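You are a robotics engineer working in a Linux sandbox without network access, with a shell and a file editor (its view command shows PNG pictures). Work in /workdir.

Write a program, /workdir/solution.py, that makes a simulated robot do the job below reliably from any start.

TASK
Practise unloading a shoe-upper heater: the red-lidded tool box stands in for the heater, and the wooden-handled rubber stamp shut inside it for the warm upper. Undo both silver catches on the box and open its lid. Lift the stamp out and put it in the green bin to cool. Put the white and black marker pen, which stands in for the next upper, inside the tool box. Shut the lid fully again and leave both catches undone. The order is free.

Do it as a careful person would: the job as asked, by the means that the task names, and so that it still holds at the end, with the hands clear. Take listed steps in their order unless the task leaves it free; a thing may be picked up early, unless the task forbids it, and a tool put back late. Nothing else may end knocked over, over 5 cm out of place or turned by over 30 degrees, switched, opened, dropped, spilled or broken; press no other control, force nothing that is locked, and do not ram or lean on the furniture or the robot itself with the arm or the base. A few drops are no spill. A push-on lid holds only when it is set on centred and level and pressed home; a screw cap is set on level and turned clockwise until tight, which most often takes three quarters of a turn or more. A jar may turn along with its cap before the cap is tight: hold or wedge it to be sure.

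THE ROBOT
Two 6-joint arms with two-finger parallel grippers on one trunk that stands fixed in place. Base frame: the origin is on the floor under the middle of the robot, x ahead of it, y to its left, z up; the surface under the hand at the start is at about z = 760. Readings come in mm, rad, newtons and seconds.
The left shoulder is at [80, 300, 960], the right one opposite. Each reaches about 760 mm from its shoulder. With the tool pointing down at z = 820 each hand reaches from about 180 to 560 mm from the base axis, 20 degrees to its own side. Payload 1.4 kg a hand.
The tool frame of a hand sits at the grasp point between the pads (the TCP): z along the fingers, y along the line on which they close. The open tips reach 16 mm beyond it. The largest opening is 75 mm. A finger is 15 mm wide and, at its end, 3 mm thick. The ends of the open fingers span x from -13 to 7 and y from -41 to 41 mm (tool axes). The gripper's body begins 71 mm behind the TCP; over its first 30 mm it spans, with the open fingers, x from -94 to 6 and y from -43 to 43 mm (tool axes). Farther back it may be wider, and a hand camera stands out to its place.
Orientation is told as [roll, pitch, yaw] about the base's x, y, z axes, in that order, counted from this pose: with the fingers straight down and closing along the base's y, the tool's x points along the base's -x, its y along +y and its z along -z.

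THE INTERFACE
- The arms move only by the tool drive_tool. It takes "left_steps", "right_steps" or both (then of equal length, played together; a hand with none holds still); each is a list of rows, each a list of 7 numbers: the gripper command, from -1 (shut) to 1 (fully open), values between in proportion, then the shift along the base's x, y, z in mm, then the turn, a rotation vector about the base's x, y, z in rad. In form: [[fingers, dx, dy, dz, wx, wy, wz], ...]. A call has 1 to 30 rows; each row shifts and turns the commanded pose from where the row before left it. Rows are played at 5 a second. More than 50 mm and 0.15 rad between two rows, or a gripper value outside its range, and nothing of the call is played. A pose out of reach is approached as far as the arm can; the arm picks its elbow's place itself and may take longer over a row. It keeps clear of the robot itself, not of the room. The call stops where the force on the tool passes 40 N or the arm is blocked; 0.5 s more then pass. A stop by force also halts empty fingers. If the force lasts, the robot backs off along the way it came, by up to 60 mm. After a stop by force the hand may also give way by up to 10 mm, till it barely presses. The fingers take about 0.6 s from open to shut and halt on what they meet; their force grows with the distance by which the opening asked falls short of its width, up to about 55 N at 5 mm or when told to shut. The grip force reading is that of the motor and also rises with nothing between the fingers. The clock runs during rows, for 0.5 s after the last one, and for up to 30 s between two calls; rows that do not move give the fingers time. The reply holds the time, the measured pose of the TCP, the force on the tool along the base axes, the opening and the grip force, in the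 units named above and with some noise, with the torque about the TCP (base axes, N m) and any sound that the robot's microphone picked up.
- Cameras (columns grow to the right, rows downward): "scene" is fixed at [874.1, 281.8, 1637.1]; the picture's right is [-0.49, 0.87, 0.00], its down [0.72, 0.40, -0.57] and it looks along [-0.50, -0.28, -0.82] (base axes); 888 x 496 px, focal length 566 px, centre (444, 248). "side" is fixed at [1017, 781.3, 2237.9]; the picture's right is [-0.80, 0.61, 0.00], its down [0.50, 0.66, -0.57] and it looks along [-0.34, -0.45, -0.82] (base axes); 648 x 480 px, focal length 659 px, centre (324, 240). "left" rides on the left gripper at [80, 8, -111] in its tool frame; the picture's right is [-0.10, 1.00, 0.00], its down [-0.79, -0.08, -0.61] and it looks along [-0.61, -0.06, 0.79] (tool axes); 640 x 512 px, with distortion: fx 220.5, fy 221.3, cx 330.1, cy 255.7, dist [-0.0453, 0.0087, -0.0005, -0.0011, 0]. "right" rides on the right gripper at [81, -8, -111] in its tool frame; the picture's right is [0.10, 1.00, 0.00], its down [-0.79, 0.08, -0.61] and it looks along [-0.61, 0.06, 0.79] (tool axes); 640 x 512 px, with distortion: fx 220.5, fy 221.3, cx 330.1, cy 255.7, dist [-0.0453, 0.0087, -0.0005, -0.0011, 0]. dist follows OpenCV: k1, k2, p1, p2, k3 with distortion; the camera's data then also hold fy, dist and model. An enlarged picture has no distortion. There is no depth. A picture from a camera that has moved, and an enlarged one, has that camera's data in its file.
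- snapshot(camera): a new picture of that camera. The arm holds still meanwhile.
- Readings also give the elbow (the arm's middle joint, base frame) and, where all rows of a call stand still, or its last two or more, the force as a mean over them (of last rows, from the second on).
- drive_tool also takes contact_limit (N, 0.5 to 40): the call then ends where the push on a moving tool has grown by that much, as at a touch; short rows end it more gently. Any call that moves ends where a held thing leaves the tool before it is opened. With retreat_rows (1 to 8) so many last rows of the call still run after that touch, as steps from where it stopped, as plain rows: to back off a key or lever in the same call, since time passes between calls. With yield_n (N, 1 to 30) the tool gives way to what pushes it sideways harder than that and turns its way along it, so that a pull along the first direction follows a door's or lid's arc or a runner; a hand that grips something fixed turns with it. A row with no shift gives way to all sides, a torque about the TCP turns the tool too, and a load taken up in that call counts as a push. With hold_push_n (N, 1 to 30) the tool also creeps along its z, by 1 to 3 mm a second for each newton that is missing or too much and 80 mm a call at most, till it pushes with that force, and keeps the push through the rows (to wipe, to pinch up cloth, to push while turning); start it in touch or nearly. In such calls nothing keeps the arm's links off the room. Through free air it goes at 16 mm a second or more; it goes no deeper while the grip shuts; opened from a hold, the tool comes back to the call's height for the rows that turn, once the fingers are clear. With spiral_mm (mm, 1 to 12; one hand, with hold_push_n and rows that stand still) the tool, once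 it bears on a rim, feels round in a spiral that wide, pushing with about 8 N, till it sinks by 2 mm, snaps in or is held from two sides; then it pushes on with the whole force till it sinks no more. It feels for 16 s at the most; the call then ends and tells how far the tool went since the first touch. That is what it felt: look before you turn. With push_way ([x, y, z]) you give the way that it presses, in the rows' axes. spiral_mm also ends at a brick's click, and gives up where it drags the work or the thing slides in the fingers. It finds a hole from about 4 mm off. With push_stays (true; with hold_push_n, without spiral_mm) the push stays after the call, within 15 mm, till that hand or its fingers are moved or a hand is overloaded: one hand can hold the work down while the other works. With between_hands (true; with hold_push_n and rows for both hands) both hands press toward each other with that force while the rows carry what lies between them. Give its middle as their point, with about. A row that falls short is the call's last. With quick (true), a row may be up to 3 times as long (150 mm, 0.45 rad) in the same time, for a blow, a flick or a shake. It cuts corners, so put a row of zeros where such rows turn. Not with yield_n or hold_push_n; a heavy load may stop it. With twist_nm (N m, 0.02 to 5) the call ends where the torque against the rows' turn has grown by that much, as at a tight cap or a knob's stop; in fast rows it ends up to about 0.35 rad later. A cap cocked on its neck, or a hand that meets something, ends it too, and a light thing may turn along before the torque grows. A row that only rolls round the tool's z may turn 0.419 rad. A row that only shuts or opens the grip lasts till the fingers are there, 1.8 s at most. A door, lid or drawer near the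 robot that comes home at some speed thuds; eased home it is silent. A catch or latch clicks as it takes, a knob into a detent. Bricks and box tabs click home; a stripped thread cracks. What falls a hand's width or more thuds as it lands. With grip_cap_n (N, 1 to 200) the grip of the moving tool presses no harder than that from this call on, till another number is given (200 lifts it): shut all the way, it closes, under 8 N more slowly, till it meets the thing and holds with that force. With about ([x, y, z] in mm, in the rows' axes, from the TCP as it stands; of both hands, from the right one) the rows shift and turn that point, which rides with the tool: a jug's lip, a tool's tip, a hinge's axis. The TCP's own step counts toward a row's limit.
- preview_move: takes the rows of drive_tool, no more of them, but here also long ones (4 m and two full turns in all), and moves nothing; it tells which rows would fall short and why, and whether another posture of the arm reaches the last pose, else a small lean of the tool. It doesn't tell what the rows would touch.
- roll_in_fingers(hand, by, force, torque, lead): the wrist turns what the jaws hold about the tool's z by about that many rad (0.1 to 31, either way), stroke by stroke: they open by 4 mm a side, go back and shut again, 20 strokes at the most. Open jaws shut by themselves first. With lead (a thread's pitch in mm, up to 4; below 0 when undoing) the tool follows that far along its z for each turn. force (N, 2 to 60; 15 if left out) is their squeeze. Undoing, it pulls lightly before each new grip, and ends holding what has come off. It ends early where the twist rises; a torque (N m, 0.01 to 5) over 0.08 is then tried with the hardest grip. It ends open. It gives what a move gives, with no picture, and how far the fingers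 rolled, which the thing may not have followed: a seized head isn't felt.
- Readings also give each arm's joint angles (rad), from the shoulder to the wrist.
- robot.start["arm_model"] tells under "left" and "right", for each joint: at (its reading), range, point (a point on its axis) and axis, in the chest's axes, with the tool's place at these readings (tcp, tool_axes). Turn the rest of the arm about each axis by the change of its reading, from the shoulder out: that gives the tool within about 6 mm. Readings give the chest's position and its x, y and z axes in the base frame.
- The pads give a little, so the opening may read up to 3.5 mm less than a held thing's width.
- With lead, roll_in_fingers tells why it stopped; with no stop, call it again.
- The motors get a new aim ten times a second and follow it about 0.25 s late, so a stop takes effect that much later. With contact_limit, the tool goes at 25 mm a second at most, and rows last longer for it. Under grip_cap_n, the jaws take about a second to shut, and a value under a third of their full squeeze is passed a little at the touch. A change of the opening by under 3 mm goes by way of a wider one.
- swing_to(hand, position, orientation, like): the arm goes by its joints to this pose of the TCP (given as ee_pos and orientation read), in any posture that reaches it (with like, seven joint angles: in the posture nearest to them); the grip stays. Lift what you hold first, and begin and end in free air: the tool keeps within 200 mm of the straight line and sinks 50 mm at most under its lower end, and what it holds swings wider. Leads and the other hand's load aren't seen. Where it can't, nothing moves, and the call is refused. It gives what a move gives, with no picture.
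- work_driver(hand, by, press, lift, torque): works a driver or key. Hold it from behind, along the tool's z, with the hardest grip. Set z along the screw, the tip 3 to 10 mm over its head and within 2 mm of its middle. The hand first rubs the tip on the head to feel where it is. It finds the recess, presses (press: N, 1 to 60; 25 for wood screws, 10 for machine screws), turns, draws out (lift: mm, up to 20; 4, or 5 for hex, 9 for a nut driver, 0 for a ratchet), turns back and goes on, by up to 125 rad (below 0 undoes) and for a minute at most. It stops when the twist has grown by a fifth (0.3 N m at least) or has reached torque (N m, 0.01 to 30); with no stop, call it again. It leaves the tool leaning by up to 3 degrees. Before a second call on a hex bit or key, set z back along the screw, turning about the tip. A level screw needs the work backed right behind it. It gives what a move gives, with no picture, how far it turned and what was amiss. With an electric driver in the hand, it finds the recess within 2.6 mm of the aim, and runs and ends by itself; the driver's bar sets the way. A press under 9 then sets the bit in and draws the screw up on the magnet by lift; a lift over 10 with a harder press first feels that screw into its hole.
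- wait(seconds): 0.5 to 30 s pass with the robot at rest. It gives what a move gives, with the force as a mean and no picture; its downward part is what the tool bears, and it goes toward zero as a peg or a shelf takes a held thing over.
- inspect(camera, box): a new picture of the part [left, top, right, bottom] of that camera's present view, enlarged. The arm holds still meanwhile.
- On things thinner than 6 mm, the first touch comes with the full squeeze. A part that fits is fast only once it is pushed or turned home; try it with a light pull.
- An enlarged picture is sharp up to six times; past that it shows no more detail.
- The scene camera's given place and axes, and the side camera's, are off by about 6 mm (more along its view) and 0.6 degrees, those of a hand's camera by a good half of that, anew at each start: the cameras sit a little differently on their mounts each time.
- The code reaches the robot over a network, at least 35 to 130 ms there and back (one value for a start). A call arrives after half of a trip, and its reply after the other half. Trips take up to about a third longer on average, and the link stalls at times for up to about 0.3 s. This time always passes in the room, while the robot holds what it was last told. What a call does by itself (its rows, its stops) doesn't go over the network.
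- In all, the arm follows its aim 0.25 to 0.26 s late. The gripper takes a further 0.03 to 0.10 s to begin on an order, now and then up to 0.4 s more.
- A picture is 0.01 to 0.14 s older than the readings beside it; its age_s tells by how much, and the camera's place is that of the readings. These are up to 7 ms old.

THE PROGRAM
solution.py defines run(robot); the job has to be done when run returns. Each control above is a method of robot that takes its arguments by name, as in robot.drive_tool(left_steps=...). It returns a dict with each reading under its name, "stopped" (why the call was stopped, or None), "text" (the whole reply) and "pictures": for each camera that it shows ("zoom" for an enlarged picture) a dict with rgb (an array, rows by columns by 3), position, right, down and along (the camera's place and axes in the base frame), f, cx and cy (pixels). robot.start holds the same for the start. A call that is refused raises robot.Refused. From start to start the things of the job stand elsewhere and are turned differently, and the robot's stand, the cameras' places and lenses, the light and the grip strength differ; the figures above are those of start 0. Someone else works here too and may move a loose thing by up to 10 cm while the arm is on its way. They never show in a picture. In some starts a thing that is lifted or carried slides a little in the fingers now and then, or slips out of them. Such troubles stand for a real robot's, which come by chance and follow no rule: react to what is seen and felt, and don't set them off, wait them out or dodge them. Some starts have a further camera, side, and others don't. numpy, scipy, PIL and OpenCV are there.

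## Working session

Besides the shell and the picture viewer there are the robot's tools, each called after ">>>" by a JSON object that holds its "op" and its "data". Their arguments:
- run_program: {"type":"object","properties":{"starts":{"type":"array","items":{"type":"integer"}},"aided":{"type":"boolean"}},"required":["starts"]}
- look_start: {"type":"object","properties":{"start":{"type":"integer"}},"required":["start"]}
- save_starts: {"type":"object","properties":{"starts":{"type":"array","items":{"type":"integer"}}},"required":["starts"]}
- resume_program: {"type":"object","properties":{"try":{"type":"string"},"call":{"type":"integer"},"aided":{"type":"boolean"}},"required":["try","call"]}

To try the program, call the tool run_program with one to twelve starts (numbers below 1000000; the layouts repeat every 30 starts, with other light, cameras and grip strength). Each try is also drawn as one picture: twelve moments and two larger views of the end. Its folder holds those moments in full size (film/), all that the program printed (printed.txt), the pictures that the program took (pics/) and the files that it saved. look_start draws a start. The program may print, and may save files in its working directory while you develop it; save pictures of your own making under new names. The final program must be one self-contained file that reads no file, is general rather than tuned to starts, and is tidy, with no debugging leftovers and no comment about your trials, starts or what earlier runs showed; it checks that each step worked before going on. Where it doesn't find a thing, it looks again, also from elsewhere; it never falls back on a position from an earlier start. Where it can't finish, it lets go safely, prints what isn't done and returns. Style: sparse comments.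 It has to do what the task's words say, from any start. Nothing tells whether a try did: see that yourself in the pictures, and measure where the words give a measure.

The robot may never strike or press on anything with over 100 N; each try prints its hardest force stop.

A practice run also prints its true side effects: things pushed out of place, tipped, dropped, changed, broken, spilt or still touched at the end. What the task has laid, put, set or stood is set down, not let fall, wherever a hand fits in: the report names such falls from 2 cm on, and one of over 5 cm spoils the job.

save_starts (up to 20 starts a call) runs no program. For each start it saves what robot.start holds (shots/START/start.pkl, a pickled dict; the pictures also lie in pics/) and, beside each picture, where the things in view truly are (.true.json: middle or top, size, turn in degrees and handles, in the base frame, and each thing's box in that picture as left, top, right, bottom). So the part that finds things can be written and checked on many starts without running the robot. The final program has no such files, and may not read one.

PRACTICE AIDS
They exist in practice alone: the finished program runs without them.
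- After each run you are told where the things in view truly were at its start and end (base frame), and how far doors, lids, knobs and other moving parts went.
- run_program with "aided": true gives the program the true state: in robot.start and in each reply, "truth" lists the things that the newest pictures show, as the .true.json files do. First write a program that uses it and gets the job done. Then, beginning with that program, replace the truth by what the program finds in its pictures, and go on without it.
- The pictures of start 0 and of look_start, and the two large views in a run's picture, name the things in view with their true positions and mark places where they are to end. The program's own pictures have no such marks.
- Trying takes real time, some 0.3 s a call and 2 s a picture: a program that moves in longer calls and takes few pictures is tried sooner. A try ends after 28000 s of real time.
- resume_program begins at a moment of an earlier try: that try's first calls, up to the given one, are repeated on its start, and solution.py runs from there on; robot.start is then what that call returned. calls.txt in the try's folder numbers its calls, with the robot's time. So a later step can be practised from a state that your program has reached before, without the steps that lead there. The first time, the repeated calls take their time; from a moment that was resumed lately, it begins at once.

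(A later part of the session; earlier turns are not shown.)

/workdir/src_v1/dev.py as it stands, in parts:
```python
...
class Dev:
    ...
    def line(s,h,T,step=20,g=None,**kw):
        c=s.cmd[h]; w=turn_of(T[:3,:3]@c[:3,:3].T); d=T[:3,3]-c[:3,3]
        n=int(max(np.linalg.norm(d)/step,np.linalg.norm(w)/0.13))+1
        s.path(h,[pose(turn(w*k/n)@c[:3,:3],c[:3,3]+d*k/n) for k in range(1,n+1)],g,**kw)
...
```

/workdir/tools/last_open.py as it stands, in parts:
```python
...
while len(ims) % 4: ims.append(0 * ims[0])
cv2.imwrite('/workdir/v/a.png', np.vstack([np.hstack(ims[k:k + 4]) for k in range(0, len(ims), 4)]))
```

>>> {"op": "run_program", "data": {"starts": [2012,2015,2018,2021,2024,2027,2030,2033,2036,2039]}}

```text
start 2012: the program ran to its end; ended at 541 s after 286 calls; force stops 0; side effects: none; picture: runs/050_start2012/film.png
truly, at the start (base frame, mm): left tool box catch middle [539.0, 256.0, 880.0], turned to 0.1 degrees (shut 0.0, open 80.0); right tool box catch middle [381.0, 97.0, 880.0], turned to 0.1 degrees (shut 0.0, open 80.0); tool box lid middle [539.0, 97.0, 927.0], turned to -0.0 degrees (shut 0.0, open 105.0); rubber stamp middle [506.0, 60.0, 803.0], turned -135.0 degrees; counting bin middle [293.0, -103.0, 795.0], turned 14.0 degrees; marker pen middle [538.0, -134.0, 769.0], turned 35.0 degrees; tool box middle [539.0, 97.0, 821.0], turned -135.0 degrees; ink pad middle [403.0, -332.0, 768.0], turned -135.0 degrees; battery fan speed dial middle [547.0, -433.0, 807.0], turned to 0.0 degrees (shut 0.0, open 120.0); battery fan middle [541.0, -503.0, 959.0], turned 175.0 degrees; battery fan vanes middle [544.0, -462.0, 1025.0], turned to 0.0 degrees (shut 0.0, open 180.0); paper packing slip middle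 [125.0, -175.0, 760.0], its own corners [[137.0, -85.0, 761.0], [36.0, -193.0, 760.0], [113.0, -265.0, 760.0], [214.0, -156.0, 761.0]], 100% lying open; reject bin middle [697.0, -378.0, 805.0], turned -135.0 degrees; rusty small nut middle [693.0, -403.0, 769.0], turned -90.0 degrees; rusty lock nut middle [711.0, -364.0, 770.0], turned -115.0 degrees; small washer middle [743.0, -238.0, 765.0], turned -106.0 degrees
truly, at the end (base frame, mm): left tool box catch middle [524.0, 270.0, 854.0], turned to 80.0 degrees (shut 0.0, open 80.0); right tool box catch middle [366.0, 111.0, 854.0], turned to 80.0 degrees (shut 0.0, open 80.0); tool box lid middle [534.0, 102.0, 927.0], turned to -0.0 degrees (shut 0.0, open 105.0); rubber stamp middle [292.0, -102.0, 803.0], turned -159.0 degrees; counting bin middle [293.0, -103.0, 795.0], turned 14.0 degrees; tool box middle [534.0, 102.0, 821.0], turned -135.0 degrees; battery fan vanes middle [544.0, -462.0, 1025.0], turned to 0.0 degrees (shut 0.0, open 180.0); ink pad middle [403.0, -332.0, 768.0], turned -135.0 degrees; battery fan middle [541.0, -503.0, 959.0], turned 175.0 degrees; battery fan speed dial middle [547.0, -433.0, 807.0], turned to 0.0 degrees (shut 0.0, open 120.0); paper packing slip middle [125.0, -175.0, 760.0], its own corners [[137.0, -85.0, 761.0], [36.0, -193.0, 760.0], [113.0, -265.0, 760.0], [214.0, -156.0, 761.0]], 100% lying open
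truly, parts that move: left tool box catch turns from 0 (shut) to 80 (open) degrees: 0.1 at the start, 0 to 80 on the way, 80 at the end; right tool box catch turns from 0 (shut) to 80 (open) degrees: 0.1 at the start, -0 to 80 on the way, 80 at the end; tool box lid turns from 0 (shut) to 105 (open) degrees: -0 at the start, -0 to 105 on the way, -0 at the end; battery fan speed dial turns from 0 (shut) to 120 (open) degrees: 0 at the start, 0 to 0 on the way, 0 at the end; battery fan vanes turns from 0 (shut) to 180 (open) degrees: 0 at the start, 0 to 0 on the way, 0 at the end

start 2015: the program ran to its end; ended at 450 s after 260 calls; force stops 0; side effects: none; picture: runs/050_start2015/film.png
truly, at the start (base frame, mm): left tool box catch middle [610.0, 185.0, 880.0], turned to 0.1 degrees (shut 0.0, open 80.0); right tool box catch middle [451.0, 27.0, 880.0], turned to 0.1 degrees (shut 0.0, open 80.0); tool box lid middle [610.0, 26.0, 927.0], turned to -0.0 degrees (shut 0.0, open 105.0); counting bin middle [368.0, -141.0, 795.0], turned 58.0 degrees; marker pen middle [454.0, -256.0, 769.0], turned 30.0 degrees; tool box middle [610.0, 27.0, 821.0], turned -135.0 degrees; ink pad middle [474.0, -403.0, 768.0], turned -135.0 degrees; paper packing slip middle [196.0, -245.0, 760.0], its own corners [[208.0, -155.0, 761.0], [107.0, -264.0, 760.0], [184.0, -335.0, 760.0], [285.0, -227.0, 761.0]], 100% lying open; battery fan speed dial middle [617.0, -504.0, 807.0], turned to 0.0 degrees (shut 0.0, open 120.0); battery fan middle [611.0, -574.0, 959.0], turned 175.0 degrees; battery fan vanes middle [615.0, -533.0, 1025.0], turned to 0.0 degrees (shut 0.0, open 180.0); reject bin middle [767.0, -449.0, 805.0], turned -135.0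 degrees; rusty small nut middle [764.0, -474.0, 769.0], turned -90.0 degrees
truly, at the end (base frame, mm): left tool box catch middle [599.0, 195.0, 854.0], turned to 80.0 degrees (shut 0.0, open 80.0); right tool box catch middle [440.0, 38.0, 854.0], turned to 80.0 degrees (shut 0.0, open 80.0); tool box lid middle [608.0, 27.0, 927.0], turned to -0.0 degrees (shut 0.0, open 105.0); rubber stamp middle [369.0, -143.0, 803.0], turned -119.0 degrees; counting bin middle [368.0, -141.0, 795.0], turned 58.0 degrees; tool box middle [608.0, 28.0, 821.0], turned -135.0 degrees; battery fan vanes middle [615.0, -533.0, 1025.0], turned to 0.0 degrees (shut 0.0, open 180.0); ink pad middle [474.0, -403.0, 768.0], turned -135.0 degrees; paper packing slip middle [196.0, -245.0, 760.0], its own corners [[208.0, -155.0, 761.0], [107.0, -264.0, 760.0], [184.0, -335.0, 760.0], [285.0, -227.0, 761.0]], 100% lying open; battery fan middle [611.0, -574.0, 959.0], turned 175.0 degrees; battery fan speed dial middle [617.0, -504.0, 807.0], turned to 0.0 degrees (shut 0.0, open 120.0)
truly, parts that move: left tool box catch turns from 0 (shut) to 80 (open) degrees: 0.1 at the start, -0 to 80 on the way, 80 at the end; right tool box catch turns from 0 (shut) to 80 (open) degrees: 0.1 at the start, 0 to 80 on the way, 80 at the end; tool box lid turns from 0 (shut) to 105 (open) degrees: -0 at the start, -0 to 105 on the way, -0 at the end; battery fan speed dial turns from 0 (shut) to 120 (open) degrees: 0 at the start, 0 to 0 on the way, 0 at the end; battery fan vanes turns from 0 (shut) to 180 (open) degrees: 0 at the start, 0 to 0 on the way, 0 at the end

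start 2018: the program ran to its end; ended at 455 s after 264 calls; force stops 0; side effects: none; picture: runs/050_start2018/film.png
truly, at the start (base frame, mm): left tool box catch middle [574.0, 220.0, 880.0], turned to 0.1 degrees (shut 0.0, open 80.0); right tool box catch middle [416.0, 62.0, 880.0], turned to 0.1 degrees (shut 0.0, open 80.0); tool box lid middle [575.0, 62.0, 927.0], turned to -0.0 degrees (shut 0.0, open 105.0); rubber stamp middle [541.0, 25.0, 803.0], turned -135.0 degrees; counting bin middle [310.0, -121.0, 795.0], turned -157.0 degrees; marker pen middle [544.0, -231.0, 769.0], turned -100.0 degrees; tool box middle [575.0, 62.0, 821.0], turned -135.0 degrees; ink pad middle [438.0, -368.0, 768.0], turned -135.0 degrees; battery fan speed dial middle [582.0, -469.0, 807.0], turned to 0.0 degrees (shut 0.0, open 120.0); paper packing slip middle [161.0, -210.0, 760.0], its own corners [[173.0, -120.0, 761.0], [72.0, -228.0, 760.0], [148.0, -300.0, 760.0], [249.0, -192.0, 761.0]], 100% lying open; battery fan middle [576.0, -539.0, 959.0], turned 175.0 degrees; battery fan vanes middle [579.0, -497.0, 1025.0], turned to 0.0 degrees (shut 0.0, open 180.0); reject bin middle [732.0, -414.0, 805.0], turned -135.0 degrees; small washer middle [788.0, -302.0, 765.0], turned -113.0 degrees
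truly, at the end (base frame, mm): left tool box catch middle [559.0, 236.0, 854.0], turned to 80.0 degrees (shut 0.0, open 80.0); right tool box catch middle [399.0, 79.0, 854.0], turned to 80.0 degrees (shut 0.0, open 80.0); tool box lid middle [567.0, 67.0, 927.0], turned to -0.0 degrees (shut 0.0, open 105.0); rubber stamp middle [310.0, -120.0, 803.0], turned -164.0 degrees; counting bin middle [310.0, -121.0, 795.0], turned -157.0 degrees; tool box middle [566.0, 68.0, 821.0], turned -136.0 degrees; battery fan vanes middle [579.0, -497.0, 1025.0], turned to 0.0 degrees (shut 0.0, open 180.0); ink pad middle [438.0, -368.0, 768.0], turned -135.0 degrees; battery fan middle [576.0, -539.0, 959.0], turned 175.0 degrees; battery fan speed dial middle [582.0, -469.0, 807.0], turned to 0.0 degrees (shut 0.0, open 120.0); paper packing slip middle [161.0, -210.0, 760.0], its own corners [[173.0, -120.0, 761.0], [72.0, -228.0, 760.0], [148.0, -300.0, 760.0], [249.0, -192.0, 761.0]], 100% lying open
truly, parts that move: left tool box catch turns from 0 (shut) to 80 (open) degrees: 0.1 at the start, 0 to 80 on the way, 80 at the end; right tool box catch turns from 0 (shut) to 80 (open) degrees: 0.1 at the start, 0 to 80 on the way, 80 at the end; tool box lid turns from 0 (shut) to 105 (open) degrees: -0 at the start, -0 to 105 on the way, -0 at the end; battery fan speed dial turns from 0 (shut) to 120 (open) degrees: 0 at the start, 0 to 0 on the way, 0 at the end; battery fan vanes turns from 0 (shut) to 180 (open) degrees: 0 at the start, 0 to 0 on the way, 0 at the end

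start 2021: the program ran to its end; ended at 441 s after 258 calls; force stops 0; side effects: none; picture: runs/050_start2021/film.png
truly, at the start (base frame, mm): left tool box catch middle [539.0, 185.0, 880.0], turned to 0.1 degrees (shut 0.0, open 80.0); right tool box catch middle [381.0, 27.0, 880.0], turned to 0.1 degrees (shut 0.0, open 80.0); tool box lid middle [539.0, 26.0, 927.0], turned to -0.0 degrees (shut 0.0, open 105.0); counting bin middle [253.0, -141.0, 795.0], turned -140.0 degrees; marker pen middle [455.0, -269.0, 769.0], turned 176.0 degrees; tool box middle [539.0, 27.0, 821.0], turned -135.0 degrees; ink pad middle [403.0, -403.0, 768.0], turned -135.0 degrees; battery fan speed dial middle [547.0, -504.0, 807.0], turned to 0.0 degrees (shut 0.0, open 120.0); paper packing slip middle [125.0, -245.0, 760.0], its own corners [[137.0, -155.0, 761.0], [36.0, -264.0, 760.0], [113.0, -335.0, 760.0], [214.0, -227.0, 761.0]], 100% lying open; battery fan middle [541.0, -574.0, 959.0], turned 175.0 degrees; battery fan vanes middle [544.0, -533.0, 1025.0], turned to 0.0 degrees (shut 0.0, open 180.0); reject bin middle [697.0, -449.0, 805.0], turned -135.0 degrees; rusty lock nut middle [711.0, -435.0, 770.0], turned -115.0 degrees; rusty small nut middle [693.0, -474.0, 769.0], turned -90.0 degrees; small washer middle [753.0, -338.0, 765.0], turned -113.0 degrees; small washer middle [772.0, -327.0, 766.0], turned -105.0 degrees
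truly, at the end (base frame, mm): left tool box catch middle [520.0, 201.0, 854.0], turned to 80.0 degrees (shut 0.0, open 80.0); right tool box catch middle [364.0, 40.0, 854.0], turned to 80.0 degrees (shut 0.0, open 80.0); tool box lid middle [532.0, 33.0, 927.0], turned to -0.0 degrees (shut 0.0, open 105.0); rubber stamp middle [254.0, -139.0, 803.0], turned 177.0 degrees; counting bin middle [253.0, -141.0, 795.0], turned -140.0 degrees; tool box middle [532.0, 33.0, 821.0], turned -134.0 degrees; battery fan vanes middle [544.0, -533.0, 1025.0], turned to 0.0 degrees (shut 0.0, open 180.0); ink pad middle [403.0, -403.0, 768.0], turned -135.0 degrees; battery fan middle [541.0, -574.0, 959.0], turned 175.0 degrees; battery fan speed dial middle [547.0, -504.0, 807.0], turned to 0.0 degrees (shut 0.0, open 120.0); paper packing slip middle [125.0, -245.0, 760.0], its own corners [[137.0, -155.0, 761.0], [36.0, -264.0, 760.0], [113.0, -335.0, 760.0], [214.0, -227.0, 761.0]], 100% lying open
truly, parts that move: left tool box catch turns from 0 (shut) to 80 (open) degrees: 0.1 at the start, -0 to 80 on the way, 80 at the end; right tool box catch turns from 0 (shut) to 80 (open) degrees: 0.1 at the start, 0 to 80 on the way, 80 at the end; tool box lid turns from 0 (shut) to 105 (open) degrees: -0 at the start, -0 to 105 on the way, -0 at the end; battery fan speed dial turns from 0 (shut) to 120 (open) degrees: 0 at the start, 0 to 0 on the way, 0 at the end; battery fan vanes turns from 0 (shut) to 180 (open) degrees: 0 at the start, 0 to 0 on the way, 0 at the end

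start 2024: the program ran to its end; ended at 455 s after 255 calls; force stops 0; side effects: none; picture: runs/050_start2024/film.png
truly, at the start (base frame, mm): left tool box catch middle [610.0, 185.0, 880.0], turned to 0.1 degrees (shut 0.0, open 80.0); right tool box catch middle [451.0, 27.0, 880.0], turned to 0.1 degrees (shut 0.0, open 80.0); tool box lid middle [610.0, 26.0, 927.0], turned to -0.0 degrees (shut 0.0, open 105.0); counting bin middle [397.0, -240.0, 795.0], turned -129.0 degrees; marker pen middle [609.0, -271.0, 769.0], turned 34.0 degrees; tool box middle [610.0, 27.0, 821.0], turned -135.0 degrees; ink pad middle [474.0, -403.0, 768.0], turned -135.0 degrees; paper packing slip middle [196.0, -245.0, 760.0], its own corners [[208.0, -155.0, 761.0], [107.0, -264.0, 760.0], [184.0, -335.0, 760.0], [285.0, -227.0, 761.0]], 100% lying open; battery fan speed dial middle [617.0, -504.0, 807.0], turned to 0.0 degrees (shut 0.0, open 120.0); battery fan middle [611.0, -574.0, 959.0], turned 175.0 degrees; battery fan vanes middle [615.0, -533.0, 1025.0], turned to 0.0 degrees (shut 0.0, open 180.0); reject bin middle [767.0, -449.0, 805.0], turned -135.0 degrees; rusty small nut middle [764.0, -474.0, 769.0], turned -90.0 degrees; small washer middle [814.0, -309.0, 765.0], turned -106.0 degrees; small washer middle [823.0, -338.0, 765.0], turned -113.0 degrees; small washer middle [826.0, -289.0, 766.0], turned -81.0 degrees
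truly, at the end (base frame, mm): left tool box catch middle [594.0, 199.0, 854.0], turned to 80.0 degrees (shut 0.0, open 80.0); right tool box catch middle [434.0, 43.0, 854.0], turned to 80.0 degrees (shut 0.0, open 80.0); tool box lid middle [602.0, 31.0, 927.0], turned to -0.0 degrees (shut 0.0, open 105.0); rubber stamp middle [398.0, -239.0, 803.0], turned -45.0 degrees; counting bin middle [397.0, -240.0, 795.0], turned -129.0 degrees; tool box middle [602.0, 32.0, 821.0], turned -136.0 degrees; battery fan vanes middle [615.0, -533.0, 1025.0], turned to 0.0 degrees (shut 0.0, open 180.0); ink pad middle [474.0, -403.0, 768.0], turned -135.0 degrees; paper packing slip middle [196.0, -245.0, 760.0], its own corners [[208.0, -155.0, 761.0], [107.0, -264.0, 760.0], [184.0, -335.0, 760.0], [285.0, -227.0, 761.0]], 100% lying open; battery fan middle [611.0, -574.0, 959.0], turned 175.0 degrees; battery fan speed dial middle [617.0, -504.0, 807.0], turned to 0.0 degrees (shut 0.0, open 120.0)
truly, parts that move: left tool box catch turns from 0 (shut) to 80 (open) degrees: 0.1 at the start, 0 to 80 on the way, 80 at the end; right tool box catch turns from 0 (shut) to 80 (open) degrees: 0.1 at the start, 0 to 80 on the way, 80 at the end; tool box lid turns from 0 (shut) to 105 (open) degrees: -0 at the start, -0 to 105 on the way, -0 at the end; battery fan speed dial turns from 0 (shut) to 120 (open) degrees: 0 at the start, 0 to 0 on the way, 0 at the end; battery fan vanes turns from 0 (shut) to 180 (open) degrees: 0 at the start, 0 to 0 on the way, 0 at the end

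start 2027: the program ran to its end; ended at 436 s after 259 calls; force stops 0; side effects: none; picture: runs/050_start2027/film.png
truly, at the start (base frame, mm): left tool box catch middle [574.0, 150.0, 880.0], turned to 0.1 degrees (shut 0.0, open 80.0); right tool box catch middle [416.0, -9.0, 880.0], turned to 0.1 degrees (shut 0.0, open 80.0); tool box lid middle [575.0, -9.0, 927.0], turned to -0.0 degrees (shut 0.0, open 105.0); counting bin middle [294.0, -153.0, 795.0], turned -120.0 degrees; marker pen middle [499.0, -320.0, 769.0], turned 167.0 degrees; tool box middle [575.0, -9.0, 821.0], turned -135.0 degrees; ink pad middle [438.0, -438.0, 768.0], turned -135.0 degrees; paper packing slip middle [161.0, -281.0, 760.0], its own corners [[173.0, -191.0, 761.0], [72.0, -299.0, 760.0], [148.0, -371.0, 760.0], [249.0, -262.0, 761.0]], 100% lying open; battery fan speed dial middle [582.0, -540.0, 807.0], turned to 0.0 degrees (shut 0.0, open 120.0); battery fan vanes middle [579.0, -568.0, 1025.0], turned to 0.0 degrees (shut 0.0, open 180.0); battery fan middle [576.0, -609.0, 959.0], turned 175.0 degrees; reject bin middle [732.0, -484.0, 805.0], turned -135.0 degrees; rusty small nut middle [728.0, -509.0, 769.0], turned -90.0 degrees
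truly, at the end (base frame, mm): left tool box catch middle [557.0, 171.0, 854.0], turned to 80.0 degrees (shut 0.0, open 80.0); right tool box catch middle [394.0, 18.0, 854.0], turned to 80.0 degrees (shut 0.0, open 80.0); tool box lid middle [561.0, 3.0, 927.0], turned to -0.0 degrees (shut 0.0, open 105.0); rubber stamp middle [290.0, -150.0, 803.0], turned -56.0 degrees; counting bin middle [294.0, -153.0, 795.0], turned -120.0 degrees; tool box middle [561.0, 3.0, 821.0], turned -137.0 degrees; battery fan vanes middle [579.0, -568.0, 1025.0], turned to 0.0 degrees (shut 0.0, open 180.0); ink pad middle [438.0, -438.0, 768.0], turned -135.0 degrees; paper packing slip middle [161.0, -281.0, 760.0], its own corners [[173.0, -191.0, 761.0], [72.0, -299.0, 760.0], [148.0, -371.0, 760.0], [249.0, -262.0, 761.0]], 100% lying open; battery fan middle [576.0, -609.0, 959.0], turned 175.0 degrees; battery fan speed dial middle [582.0, -540.0, 807.0], turned to 0.0 degrees (shut 0.0, open 120.0)
truly, parts that move: left tool box catch turns from 0 (shut) to 80 (open) degrees: 0.1 at the start, -0 to 80 on the way, 80 at the end; right tool box catch turns from 0 (shut) to 80 (open) degrees: 0.1 at the start, 0 to 80 on the way, 80 at the end; tool box lid turns from 0 (shut) to 105 (open) degrees: -0 at the start, -0 to 105 on the way, -0 at the end; battery fan speed dial turns from 0 (shut) to 120 (open) degrees: 0 at the start, 0 to 0 on the way, 0 at the end; battery fan vanes turns from 0 (shut) to 180 (open) degrees: 0 at the start, 0 to 0 on the way, 0 at the end

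start 2030: the program ran to its end; ended at 440 s after 249 calls; force stops 0; side effects: none; picture: runs/050_start2030/film.png
truly, at the start (base frame, mm): left tool box catch middle [645.0, 291.0, 880.0], turned to 0.1 degrees (shut 0.0, open 80.0); right tool box catch middle [487.0, 133.0, 880.0], turned to 0.1 degrees (shut 0.0, open 80.0); tool box lid middle [646.0, 132.0, 927.0], turned to -0.0 degrees (shut 0.0, open 105.0); counting bin middle [394.0, -161.0, 795.0], turned 131.0 degrees; marker pen middle [600.0, -172.0, 769.0], turned -2.0 degrees; tool box middle [645.0, 133.0, 821.0], turned -135.0 degrees; ink pad middle [509.0, -297.0, 768.0], turned -135.0 degrees; paper packing slip middle [231.0, -139.0, 760.0], its own corners [[243.0, -49.0, 761.0], [142.0, -158.0, 760.0], [219.0, -229.0, 760.0], [320.0, -121.0, 761.0]], 100% lying open; battery fan speed dial middle [653.0, -398.0, 807.0], turned to 0.0 degrees (shut 0.0, open 120.0); battery fan middle [647.0, -468.0, 959.0], turned 175.0 degrees; battery fan vanes middle [650.0, -427.0, 1025.0], turned to 0.0 degrees (shut 0.0, open 180.0); reject bin middle [803.0, -343.0, 805.0], turned -135.0 degrees; rusty small nut middle [799.0, -368.0, 769.0], turned -90.0 degrees
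truly, at the end (base frame, mm): left tool box catch middle [634.0, 269.0, 854.0], turned to 80.0 degrees (shut 0.0, open 80.0); right tool box catch middle [500.0, 90.0, 854.0], turned to 80.0 degrees (shut 0.0, open 80.0); tool box lid middle [668.0, 105.0, 927.0], turned to -0.0 degrees (shut 0.0, open 105.0); rubber stamp middle [392.0, -158.0, 803.0], turned -150.0 degrees; counting bin middle [393.0, -160.0, 795.0], turned 131.0 degrees; marker pen middle [685.0, 77.0, 773.0], turned -126.0 degrees; tool box middle [667.0, 105.0, 821.0], turned -127.0 degrees; battery fan vanes middle [650.0, -427.0, 1025.0], turned to 0.0 degrees (shut 0.0, open 180.0); ink pad middle [509.0, -297.0, 768.0], turned -135.0 degrees; battery fan middle [647.0, -468.0, 959.0], turned 175.0 degrees; paper packing slip middle [231.0, -139.0, 760.0], its own corners [[243.0, -49.0, 761.0], [142.0, -158.0, 760.0], [219.0, -229.0, 760.0], [320.0, -121.0, 761.0]], 100% lying open; battery fan speed dial middle [653.0, -398.0, 807.0], turned to 0.0 degrees (shut 0.0, open 120.0)
truly, parts that move: left tool box catch turns from 0 (shut) to 80 (open) degrees: 0.1 at the start, 0 to 80 on the way, 80 at the end; right tool box catch turns from 0 (shut) to 80 (open) degrees: 0.1 at the start, -0 to 80 on the way, 80 at the end; tool box lid turns from 0 (shut) to 105 (open) degrees: -0 at the start, -0 to 105 on the way, -0 at the end; battery fan speed dial turns from 0 (shut) to 120 (open) degrees: 0 at the start, 0 to 0 on the way, 0 at the end; battery fan vanes turns from 0 (shut) to 180 (open) degrees: 0 at the start, 0 to 0 on the way, 0 at the end
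A step failed: the box's handle is out of reach.
A step failed: the box's handle is out of reach.
A step failed: the box's handle is out of reach.
A step failed: the box's handle is out of reach.
A step failed: the box's handle is out of reach.
A step failed: the box's handle is out of reach.
A step failed: the box's handle is out of reach.
A step failed: the box's handle is out of reach.
A step failed: the box's handle is out of reach.
A step failed: the box's handle is out of reach.
A step failed: the box's handle is out of reach.
A step failed: the box's handle is out of reach.
Not done: leaving the lid shut with both catches undone.

start 2033: the program ran to its end; ended at 419 s after 253 calls; force stops 0; side effects: none; picture: runs/050_start2033/film.png
truly, at the start (base frame, mm): left tool box catch middle [610.0, 256.0, 880.0], turned to 0.1 degrees (shut 0.0, open 80.0); right tool box catch middle [451.0, 97.0, 880.0], turned to 0.1 degrees (shut 0.0, open 80.0); tool box lid middle [610.0, 97.0, 927.0], turned to -0.0 degrees (shut 0.0, open 105.0); rubber stamp middle [576.0, 60.0, 803.0], turned -135.0 degrees; counting bin middle [345.0, -59.0, 795.0], turned -58.0 degrees; marker pen middle [514.0, -203.0, 769.0], turned -35.0 degrees; tool box middle [610.0, 97.0, 821.0], turned -135.0 degrees; ink pad middle [474.0, -332.0, 768.0], turned -135.0 degrees; paper packing slip middle [196.0, -175.0, 760.0], its own corners [[208.0, -85.0, 761.0], [107.0, -193.0, 760.0], [184.0, -265.0, 760.0], [285.0, -156.0, 761.0]], 100% lying open; battery fan speed dial middle [617.0, -433.0, 807.0], turned to 0.0 degrees (shut 0.0, open 120.0); battery fan middle [611.0, -503.0, 959.0], turned 175.0 degrees; battery fan vanes middle [615.0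, -462.0, 1025.0], turned to 0.0 degrees (shut 0.0, open 180.0); reject bin middle [767.0, -378.0, 805.0], turned -135.0 degrees; rusty small nut middle [764.0, -403.0, 769.0], turned -90.0 degrees; small washer middle [814.0, -238.0, 765.0], turned -106.0 degrees; small washer middle [823.0, -267.0, 765.0], turned -113.0 degrees
truly, at the end (base frame, mm): left tool box catch middle [602.0, 265.0, 854.0], turned to 80.0 degrees (shut 0.0, open 80.0); right tool box catch middle [442.0, 108.0, 854.0], turned to 80.0 degrees (shut 0.0, open 80.0); tool box lid middle [610.0, 97.0, 927.0], turned to -0.0 degrees (shut 0.0, open 105.0); rubber stamp middle [343.0, -59.0, 803.0], turned -160.0 degrees; counting bin middle [345.0, -59.0, 795.0], turned -58.0 degrees; tool box middle [610.0, 97.0, 821.0], turned -135.0 degrees; battery fan vanes middle [615.0, -462.0, 1025.0], turned to 0.0 degrees (shut 0.0, open 180.0); ink pad middle [474.0, -332.0, 768.0], turned -135.0 degrees; battery fan middle [611.0, -503.0, 959.0], turned 175.0 degrees; paper packing slip middle [196.0, -175.0, 760.0], its own corners [[208.0, -85.0, 761.0], [107.0, -193.0, 760.0], [184.0, -265.0, 760.0], [285.0, -156.0, 761.0]], 100% lying open; battery fan speed dial middle [617.0, -433.0, 807.0], turned to 0.0 degrees (shut 0.0, open 120.0)
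truly, parts that move: left tool box catch turns from 0 (shut) to 80 (open) degrees: 0.1 at the start, 0 to 80 on the way, 80 at the end; right tool box catch turns from 0 (shut) to 80 (open) degrees: 0.1 at the start, 0 to 80 on the way, 80 at the end; tool box lid turns from 0 (shut) to 105 (open) degrees: -0 at the start, -0 to 105 on the way, -0 at the end; battery fan speed dial turns from 0 (shut) to 120 (open) degrees: 0 at the start, 0 to 0 on the way, 0 at the end; battery fan vanes turns from 0 (shut) to 180 (open) degrees: 0 at the start, 0 to 0 on the way, 0 at the end

start 2036: the program ran to its end; ended at 446 s after 252 calls; force stops 0; side effects: none; picture: runs/050_start2036/film.png
truly, at the start (base frame, mm): left tool box catch middle [610.0, 256.0, 880.0], turned to 0.1 degrees (shut 0.0, open 80.0); right tool box catch middle [451.0, 97.0, 880.0], turned to 0.1 degrees (shut 0.0, open 80.0); tool box lid middle [610.0, 97.0, 927.0], turned to -0.0 degrees (shut 0.0, open 105.0); rubber stamp middle [576.0, 60.0, 803.0], turned -135.0 degrees; counting bin middle [313.0, -70.0, 795.0], turned 133.0 degrees; marker pen middle [422.0, -125.0, 769.0], turned 21.0 degrees; tool box middle [610.0, 97.0, 821.0], turned -135.0 degrees; ink pad middle [474.0, -332.0, 768.0], turned -135.0 degrees; paper packing slip middle [196.0, -175.0, 760.0], its own corners [[208.0, -85.0, 761.0], [107.0, -193.0, 760.0], [184.0, -265.0, 760.0], [285.0, -156.0, 761.0]], 100% lying open; battery fan speed dial middle [617.0, -433.0, 807.0], turned to 0.0 degrees (shut 0.0, open 120.0); battery fan middle [611.0, -503.0, 959.0], turned 175.0 degrees; battery fan vanes middle [615.0, -462.0, 1025.0], turned to 0.0 degrees (shut 0.0, open 180.0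); reject bin middle [767.0, -378.0, 805.0], turned -135.0 degrees; rusty small nut middle [764.0, -403.0, 769.0], turned -90.0 degrees; small washer middle [814.0, -238.0, 765.0], turned -106.0 degrees; small washer middle [823.0, -267.0, 765.0], turned -113.0 degrees
truly, at the end (base frame, mm): left tool box catch middle [616.0, 252.0, 854.0], turned to 80.0 degrees (shut 0.0, open 80.0); right tool box catch middle [462.0, 89.0, 854.0], turned to 80.0 degrees (shut 0.0, open 80.0); tool box lid middle [630.0, 84.0, 927.0], turned to -0.0 degrees (shut 0.0, open 105.0); rubber stamp middle [316.0, -72.0, 803.0], turned -128.0 degrees; counting bin middle [313.0, -70.0, 795.0], turned 133.0 degrees; tool box middle [630.0, 85.0, 821.0], turned -133.0 degrees; battery fan vanes middle [615.0, -462.0, 1025.0], turned to 0.0 degrees (shut 0.0, open 180.0); ink pad middle [474.0, -332.0, 768.0], turned -135.0 degrees; battery fan middle [611.0, -503.0, 959.0], turned 175.0 degrees; paper packing slip middle [196.0, -175.0, 760.0], its own corners [[208.0, -85.0, 761.0], [107.0, -193.0, 760.0], [184.0, -265.0, 760.0], [285.0, -156.0, 761.0]], 100% lying open; battery fan speed dial middle [617.0, -433.0, 807.0], turned to 0.0 degrees (shut 0.0, open 120.0)
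truly, parts that move: left tool box catch turns from 0 (shut) to 80 (open) degrees: 0.1 at the start, 0 to 80 on the way, 80 at the end; right tool box catch turns from 0 (shut) to 80 (open) degrees: 0.1 at the start, 0 to 80 on the way, 80 at the end; tool box lid turns from 0 (shut) to 105 (open) degrees: -0 at the start, -0 to 105 on the way, -0 at the end; battery fan speed dial turns from 0 (shut) to 120 (open) degrees: 0 at the start, 0 to 0 on the way, 0 at the end; battery fan vanes turns from 0 (shut) to 180 (open) degrees: 0 at the start, 0 to 0 on the way, 0 at the end

start 2039: the program ran to its end; ended at 495 s after 275 calls; force stops 0; side effects: none; picture: runs/050_start2039/film.png
truly, at the start (base frame, mm): left tool box catch middle [574.0, 220.0, 880.0], turned to 0.1 degrees (shut 0.0, open 80.0); right tool box catch middle [416.0, 62.0, 880.0], turned to 0.1 degrees (shut 0.0, open 80.0); tool box lid middle [575.0, 62.0, 927.0], turned to -0.0 degrees (shut 0.0, open 105.0); counting bin middle [334.0, -131.0, 795.0], turned -150.0 degrees; marker pen middle [552.0, -207.0, 769.0], turned 36.0 degrees; tool box middle [575.0, 62.0, 821.0], turned -135.0 degrees; ink pad middle [438.0, -368.0, 768.0], turned -135.0 degrees; battery fan speed dial middle [582.0, -469.0, 807.0], turned to 0.0 degrees (shut 0.0, open 120.0); paper packing slip middle [161.0, -210.0, 760.0], its own corners [[173.0, -120.0, 761.0], [72.0, -228.0, 760.0], [148.0, -300.0, 760.0], [249.0, -192.0, 761.0]], 100% lying open; battery fan middle [576.0, -539.0, 959.0], turned 175.0 degrees; battery fan vanes middle [579.0, -497.0, 1025.0], turned to 0.0 degrees (shut 0.0, open 180.0); reject bin middle [732.0, -414.0, 805.0], turned -135.0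 degrees; rusty small nut middle [728.0, -438.0, 769.0], turned -90.0 degrees; small washer middle [778.0, -273.0, 765.0], turned -106.0 degrees; small washer middle [788.0, -302.0, 765.0], turned -113.0 degrees; small washer middle [791.0, -253.0, 766.0], turned -81.0 degrees
truly, at the end (base frame, mm): left tool box catch middle [562.0, 234.0, 854.0], turned to 80.0 degrees (shut 0.0, open 80.0); right tool box catch middle [401.0, 78.0, 854.0], turned to 80.0 degrees (shut 0.0, open 80.0); tool box lid middle [569.0, 66.0, 927.0], turned to -0.0 degrees (shut 0.0, open 105.0); rubber stamp middle [339.0, -135.0, 803.0], turned -153.0 degrees; counting bin middle [335.0, -131.0, 795.0], turned -150.0 degrees; tool box middle [569.0, 66.0, 821.0], turned -136.0 degrees; battery fan vanes middle [579.0, -497.0, 1025.0], turned to 0.0 degrees (shut 0.0, open 180.0); ink pad middle [438.0, -368.0, 768.0], turned -135.0 degrees; battery fan middle [576.0, -539.0, 959.0], turned 175.0 degrees; battery fan speed dial middle [582.0, -469.0, 807.0], turned to 0.0 degrees (shut 0.0, open 120.0); paper packing slip middle [161.0, -210.0, 760.0], its own corners [[173.0, -120.0, 761.0], [72.0, -228.0, 760.0], [148.0, -300.0, 760.0], [249.0, -192.0, 761.0]], 100% lying open
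truly, parts that move: left tool box catch turns from 0 (shut) to 80 (open) degrees: 0.1 at the start, 0.1 to 80 on the way, 80 at the end; right tool box catch turns from 0 (shut) to 80 (open) degrees: 0.1 at the start, 0 to 80 on the way, 80 at the end; tool box lid turns from 0 (shut) to 105 (open) degrees: -0 at the start, -0 to 105 on the way, -0 at the end; battery fan speed dial turns from 0 (shut) to 120 (open) degrees: 0 at the start, 0 to 0 on the way, 0 at the end; battery fan vanes turns from 0 (shut) to 180 (open) degrees: 0 at the start, 0 to 0 on the way, 0 at the end
A step failed: stopped in row 11 (right hand): the held thing left the tool; the commanded pose is now the measured one.
The marker pen slipped out of the fingers.
```

```bash
cd /workdir && ls runs/050_start2030/pics | grep png | tr '\n' ' '; echo; ls runs/050_start2036/pics | grep png | tr '\n' ' '; echo; sed -n '212,249p' runs/050_start2030/calls.txt | tr '\n' ';'; cat src/dbg.py
```

```text
000_left.png 000_right.png 000_scene.png 000_side.png 003_scene.png 004_side.png 005_scene.png 006_side.png 008_left.png 010_right.png 015_right.png 019_right.png 025_left.png 029_left.png 030_scene.png 031_side.png 034_scene.png 035_side.png 037_left.png 042_left.png 062_left.png 066_scene.png 067_side.png 069_left.png 074_left.png 094_left.png 098_scene.png 099_side.png 101_left.png 104_left.png 134_scene.png 135_side.png 137_left.png 141_left.png 142_scene.png 145_left.png 146_scene.png 150_left.png 151_scene.png 163_left.png 164_scene.png 167_left.png 168_scene.png 181_left.png 182_scene.png 187_right.png 188_scene.png 192_right.png 193_scene.png 206_right.png 214_left.png 226_left.png 227_scene.png 230_left.png 231_scene.png 241_left.png 242_scene.png 246_right.png 267_scene.png 269_right.png 277_scene.png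 278_side.png 280_right.png 
000_left.png 000_right.png 000_scene.png 000_side.png 003_scene.png 004_side.png 005_scene.png 006_side.png 008_left.png 010_right.png 015_right.png 019_right.png 025_left.png 028_left.png 029_scene.png 030_side.png 033_scene.png 034_side.png 036_left.png 041_left.png 061_left.png 065_scene.png 066_side.png 068_left.png 073_left.png 094_left.png 098_scene.png 099_side.png 101_left.png 105_left.png 131_scene.png 132_side.png 134_left.png 138_left.png 139_scene.png 142_left.png 143_scene.png 147_left.png 148_scene.png 160_left.png 161_scene.png 164_left.png 165_scene.png 175_left.png 176_scene.png 181_right.png 182_scene.png 186_right.png 187_scene.png 196_right.png 199_left.png 214_left.png 215_scene.png 218_left.png 219_scene.png 230_left.png 231_scene.png 235_right.png 254_scene.png 256_right.png 264_scene.png 265_side.png 267_right.png 270_scene.png 271_side.png 273_left.png 275_scene.png 276_side.png 278_left.png 281_left.png 282_scene.png 283_side.png 
212 368.8 s drive_tool;213 373.8 s drive_tool;214 375.2 s wait;215 375.4 s snapshot;216 377.9 s drive_tool;217 378.7 s drive_tool;218 379.7 s drive_tool;219 382.1 s drive_tool;220 385.3 s drive_tool;221 387.3 s drive_tool;222 389.1 s drive_tool;223 391.7 s drive_tool;224 392.9 s drive_tool;225 395.3 s drive_tool;226 398.0 s drive_tool;227 400.4 s drive_tool;228 402.6 s drive_tool;229 403.5 s drive_tool;230 405.1 s drive_tool;231 407.6 s drive_tool;232 410.2 s drive_tool;233 412.5 s drive_tool;234 412.6 s snapshot;235 414.1 s wait;236 414.2 s snapshot;237 417.2 s drive_tool;238 419.4 s drive_tool;239 421.4 s drive_tool;240 422.5 s drive_tool;241 425.7 s drive_tool;242 427.7 s drive_tool;243 429.0 s drive_tool;244 429.1 s snapshot;245 429.2 s snapshot;246 430.7 s wait;247 430.8 s snapshot;248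 438.8 s drive_tool;249 439.8 s drive_tool;import pickle, time
np.set_printoptions(precision=1, suppress=True, linewidth=170)
DBG = dict(views=[], calls=[], truth={}, out=open('notes.txt', 'w'), n=0)
def note(*a, level=1, view=None, camera=None, rig=None, cand=None):
    if view is not None:
        DBG['views'].append(dict(n=DBG['n'], camera=camera, T=view.T.copy(), box=rig.belief.box, lid=rig.belief.lid, fitted=getattr(view,'fitted',None),
            q={h: rig.joints(h) for h in SIDE}, op={h: rig.opening(h) for h in SIDE}, load={h: bulk_of(rig.held[h]) for h in SIDE}))
        return
    print(DBG['n'], *a, file=DBG['out'], flush=True)
    if level < 1: print(*a)
class Recorder:
    def __init__(s, robot):
        s.r = robot; s.start = robot.start; s.Refused = robot.Refused; s.keep('start', {}, robot.start)
    def keep(s, name, kw, o):
        for t in o.get('truth', []): DBG['truth'][t['name']] = t
        c = {k: v for k, v in o.items() if k != 'pictures'}
        c['pictures'] = {k: {a: b for a, b in p.items() if a != 'rgb'} for k, p in o.get('pictures', {}).items()}
        DBG['calls'].append((name, kw, c))
        if o.get('heard'): note('heard', o['heard'])
        if o.get('stopped'): note('stopped', o['stopped'])
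    def __getattr__(s, name):
        def f(**kw):
            job, drops = DBG.get('job'), DBG.get('drops')
            if name == 'drive_tool' and job and drops:
                h = 'left' if 'left_steps' in kw else 'right'; rows = kw[h + '_steps']; held = job.rig.held[h]
                if held and held.shape.name == drops[0][0] and len(rows) >= 7:
                    drops[0][1] -= 1
                    if drops[0][1] < 0:
                        k = int(len(rows) * drops.pop(0)[2]); note('TEST DROP', held.shape.name, k, len(rows))
                        for part in (rows[:k] + [[0.4] + [0] * 6] * 2, [[-1] + [0] * 6] * 4):
                            o = s.r.drive_tool(**{h + '_steps': part}); DBG['n'] += 1; s.keep(name, {h + '_steps': part}, o)
                        return dict(o, stopped='test: the held thing left the tool')
            o = getattr(s.r, name)(**kw); DBG['n'] += 1; s.keep(name, kw, o); return o
        return f
def dump():
    pickle.dump({k: DBG[k] for k in ('views', 'calls')}, open('log.pkl', 'wb'))
TN = {'marker pen': 'marker pen', 'stamp': 'rubber stamp', 'green bin': 'counting bin', 'ink pad': 'ink pad'}
def off(scene, shape):
    T = scene.where[shape]; t = DBG['truth'].get(TN[shape.name])
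    if T is None: return None
    s = f"{apply(inverse(scene.box), T[:3, 3])} up {T[2,2]:.1f}"
    if t: s += f" err {T[:3, 3] - t['centre']} yaw {(np.degrees(np.arctan2(T[1, 0], T[0, 0])) - t['yaw'] + 90) % 180 - 90:.0f}"
    return s
def truth(scene):
    T = DBG['truth']; b = scene.box
    s = f"box {b[:2, 3]} {np.degrees(np.arctan2(b[1, 0], b[0, 0])):.1f}"
    if 'tool box lid' in T and 'tool box' in T:
        a = np.radians(T['tool box']['yaw']); p = np.array(T['tool box lid']['pivot'])[:2] - 106 * np.array([-np.sin(a), np.cos(a)])
        s += f" true {p} {T['tool box']['yaw']} " + str([T[n]['now'] for n in ['left tool box catch', 'right tool box catch', 'tool box lid'] if n in T])
    return s
def note_lid(st, tag):
    rig, h = st.rig, st.hand
    if DBG.get('lidpics'): rig.robot.snapshot(camera='scene')
    T = inverse(st.scene.box) @ rig.tool(h); tip = apply(T, [0, -np.sign(T[2, 1]) * rig.opening(h) / 2, 16]); e = tip - st.depth() * T[:3, 2] - HINGE
    note('@', tag, 'tip', tip, 'depth', st.depth(), f'a {np.degrees(np.arctan2(e[2], -e[1])):.1f}', 'lag', (rig.lag(h) @ st.scene.box[:3, :3])[1:], rig.opening(h), truth(st.scene) if DBG.get('lidpics') else '')
BYSHAPE = ('where', 'lost_at', 'least_match')
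class Done(BaseException): pass
def skipped(task):
    if DBG.get('resume') not in (None, task): return True
    DBG['resume'] = None
def checkpoint(job, task):
    DBG['job'] = job; DBG['task'] = task; checkpoint0(job); DBG['steps'] -= 1
    if DBG['steps'] < 0: raise Done
def checkpoint0(job):
    rig, sc = job.rig, job.scene; r = rig.robot
    st = dict(n=DBG['n'], task=DBG['task'], job={k: v for k, v in job.__dict__.items() if k not in ('rig', 'scene')},
              scene={k: v for k, v in sc.__dict__.items() if k not in ('rig', 'belief', 'bench_views') + BYSHAPE}, byshape={k: {s.name: T for s, T in getattr(sc, k).items()} for k in BYSHAPE},
              rig={k: v for k, v in rig.__dict__.items() if k not in ('belief', 'robot', 'held', 'now')}, now={k: v for k, v in rig.now.items() if k != 'pictures'},
              held={h: v and (v.shape.name, *v[1:]) for h, v in rig.held.items()}, belief=rig.belief.__dict__)
    pickle.dump(st, open(f"{DBG['n']}.ckpt", 'wb')); note('== checkpoint')
    if getattr(sc, 'bench_views', None) and not DBG.get('bv'): DBG['bv'] = 1; pickle.dump([v.__dict__ for v in sc.bench_views], open('bv.pkl', 'wb'))
def restore(robot, folder, n):
    import os
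    st = pickle.load(open(f'/workdir/runs/{folder}/{n}.ckpt', 'rb')); S = {s.name: s for s in (PEN, STAMP, BIN)}
    r = Recorder(robot); r.start = dict(st['now'], pictures={c: None for c in st['rig']['fixed_cameras']}); job = Job(r); DBG['n'] = n
    job.__dict__.update(st['job']); job.scene.__dict__.update(st['scene']); job.rig.__dict__.update(st['rig']); job.rig.belief.__dict__.update(st['belief'])
    for a, d in st['byshape'].items(): setattr(job.scene, a, {S[k]: T for k, T in d.items()})
    DBG['resume'] = st['task']; job.rig.held = {h: v and Held(S[v[0]], *v[1:]) for h, v in st['held'].items()}
    if os.path.exists(f'/workdir/runs/{folder}/bv.pkl'):
        for d in pickle.load(open(f'/workdir/runs/{folder}/bv.pkl', 'rb')):
            v = View.__new__(View); v.__dict__.update(d); job.scene.bench_views.append(v)
    return job
```

View /workdir/runs/050_start2030/film.png

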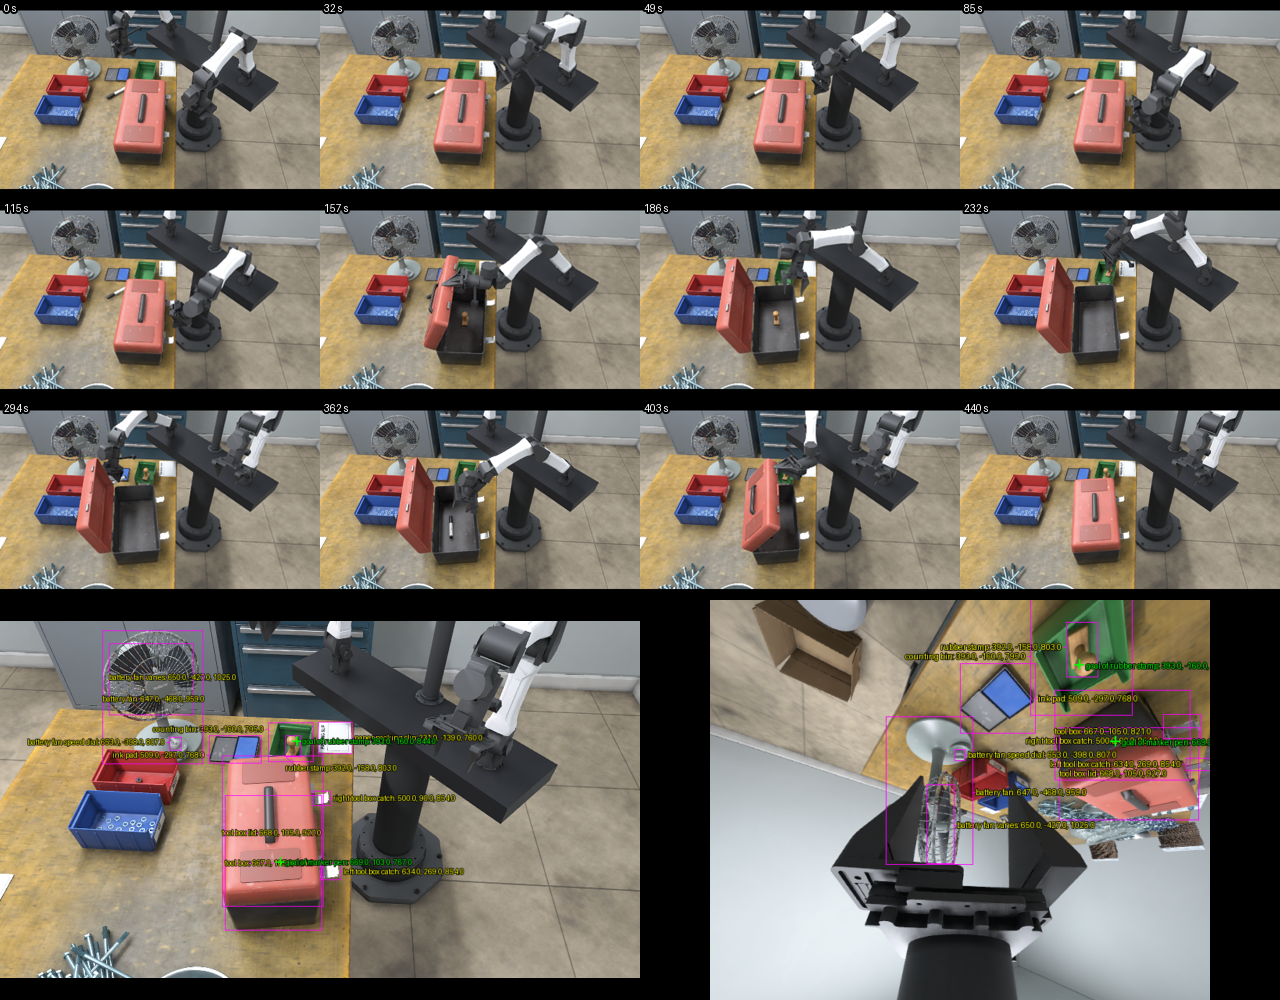

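```bash
cd /workdir && ls runs/050_start2030/film && python3 - <<'E'
import cv2, glob, numpy as np
d='/workdir/runs/050_start2030/'
fs=[d+'pics/098_scene.png', d+'pics/134_scene.png', d+'pics/242_scene.png', sorted(glob.glob(d+'film/*.png'))[10], d+'pics/267_scene.png', d+'pics/277_scene.png']
ims=[]
for f in fs:
    im=cv2.imread(f); print(f, im.shape)
    im=cv2.resize(im,(888,496))[80:450,220:560]; im=cv2.resize(im,None,fx=1.4,fy=1.4,interpolation=cv2.INTER_CUBIC)
    for x in range(0,476,60): cv2.line(im,(x,0),(x,600),(0,255,0),1)
    cv2.putText(im,f.split('/')[-1],(5,18),0,.55,(0,255,255),2); ims.append(im)
cv2.imwrite('/workdir/v/a.png',np.vstack([np.hstack(ims[:3]),np.hstack(ims[3:])]))
E
```

```text
00_0s.png
01_32s.png
02_49s.png
03_85s.png
04_115s.png
05_157s.png
06_186s.png
07_232s.png
08_294s.png
09_362s.png
10_403s.png
11_440s.png
/workdir/runs/050_start2030/pics/098_scene.png (496, 888, 3)
/workdir/runs/050_start2030/pics/134_scene.png (496, 888, 3)
/workdir/runs/050_start2030/pics/242_scene.png (496, 888, 3)
/workdir/runs/050_start2030/film/10_403s.png (400, 640, 3)
/workdir/runs/050_start2030/pics/267_scene.png (496, 888, 3)
/workdir/runs/050_start2030/pics/277_scene.png (496, 888, 3)
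```

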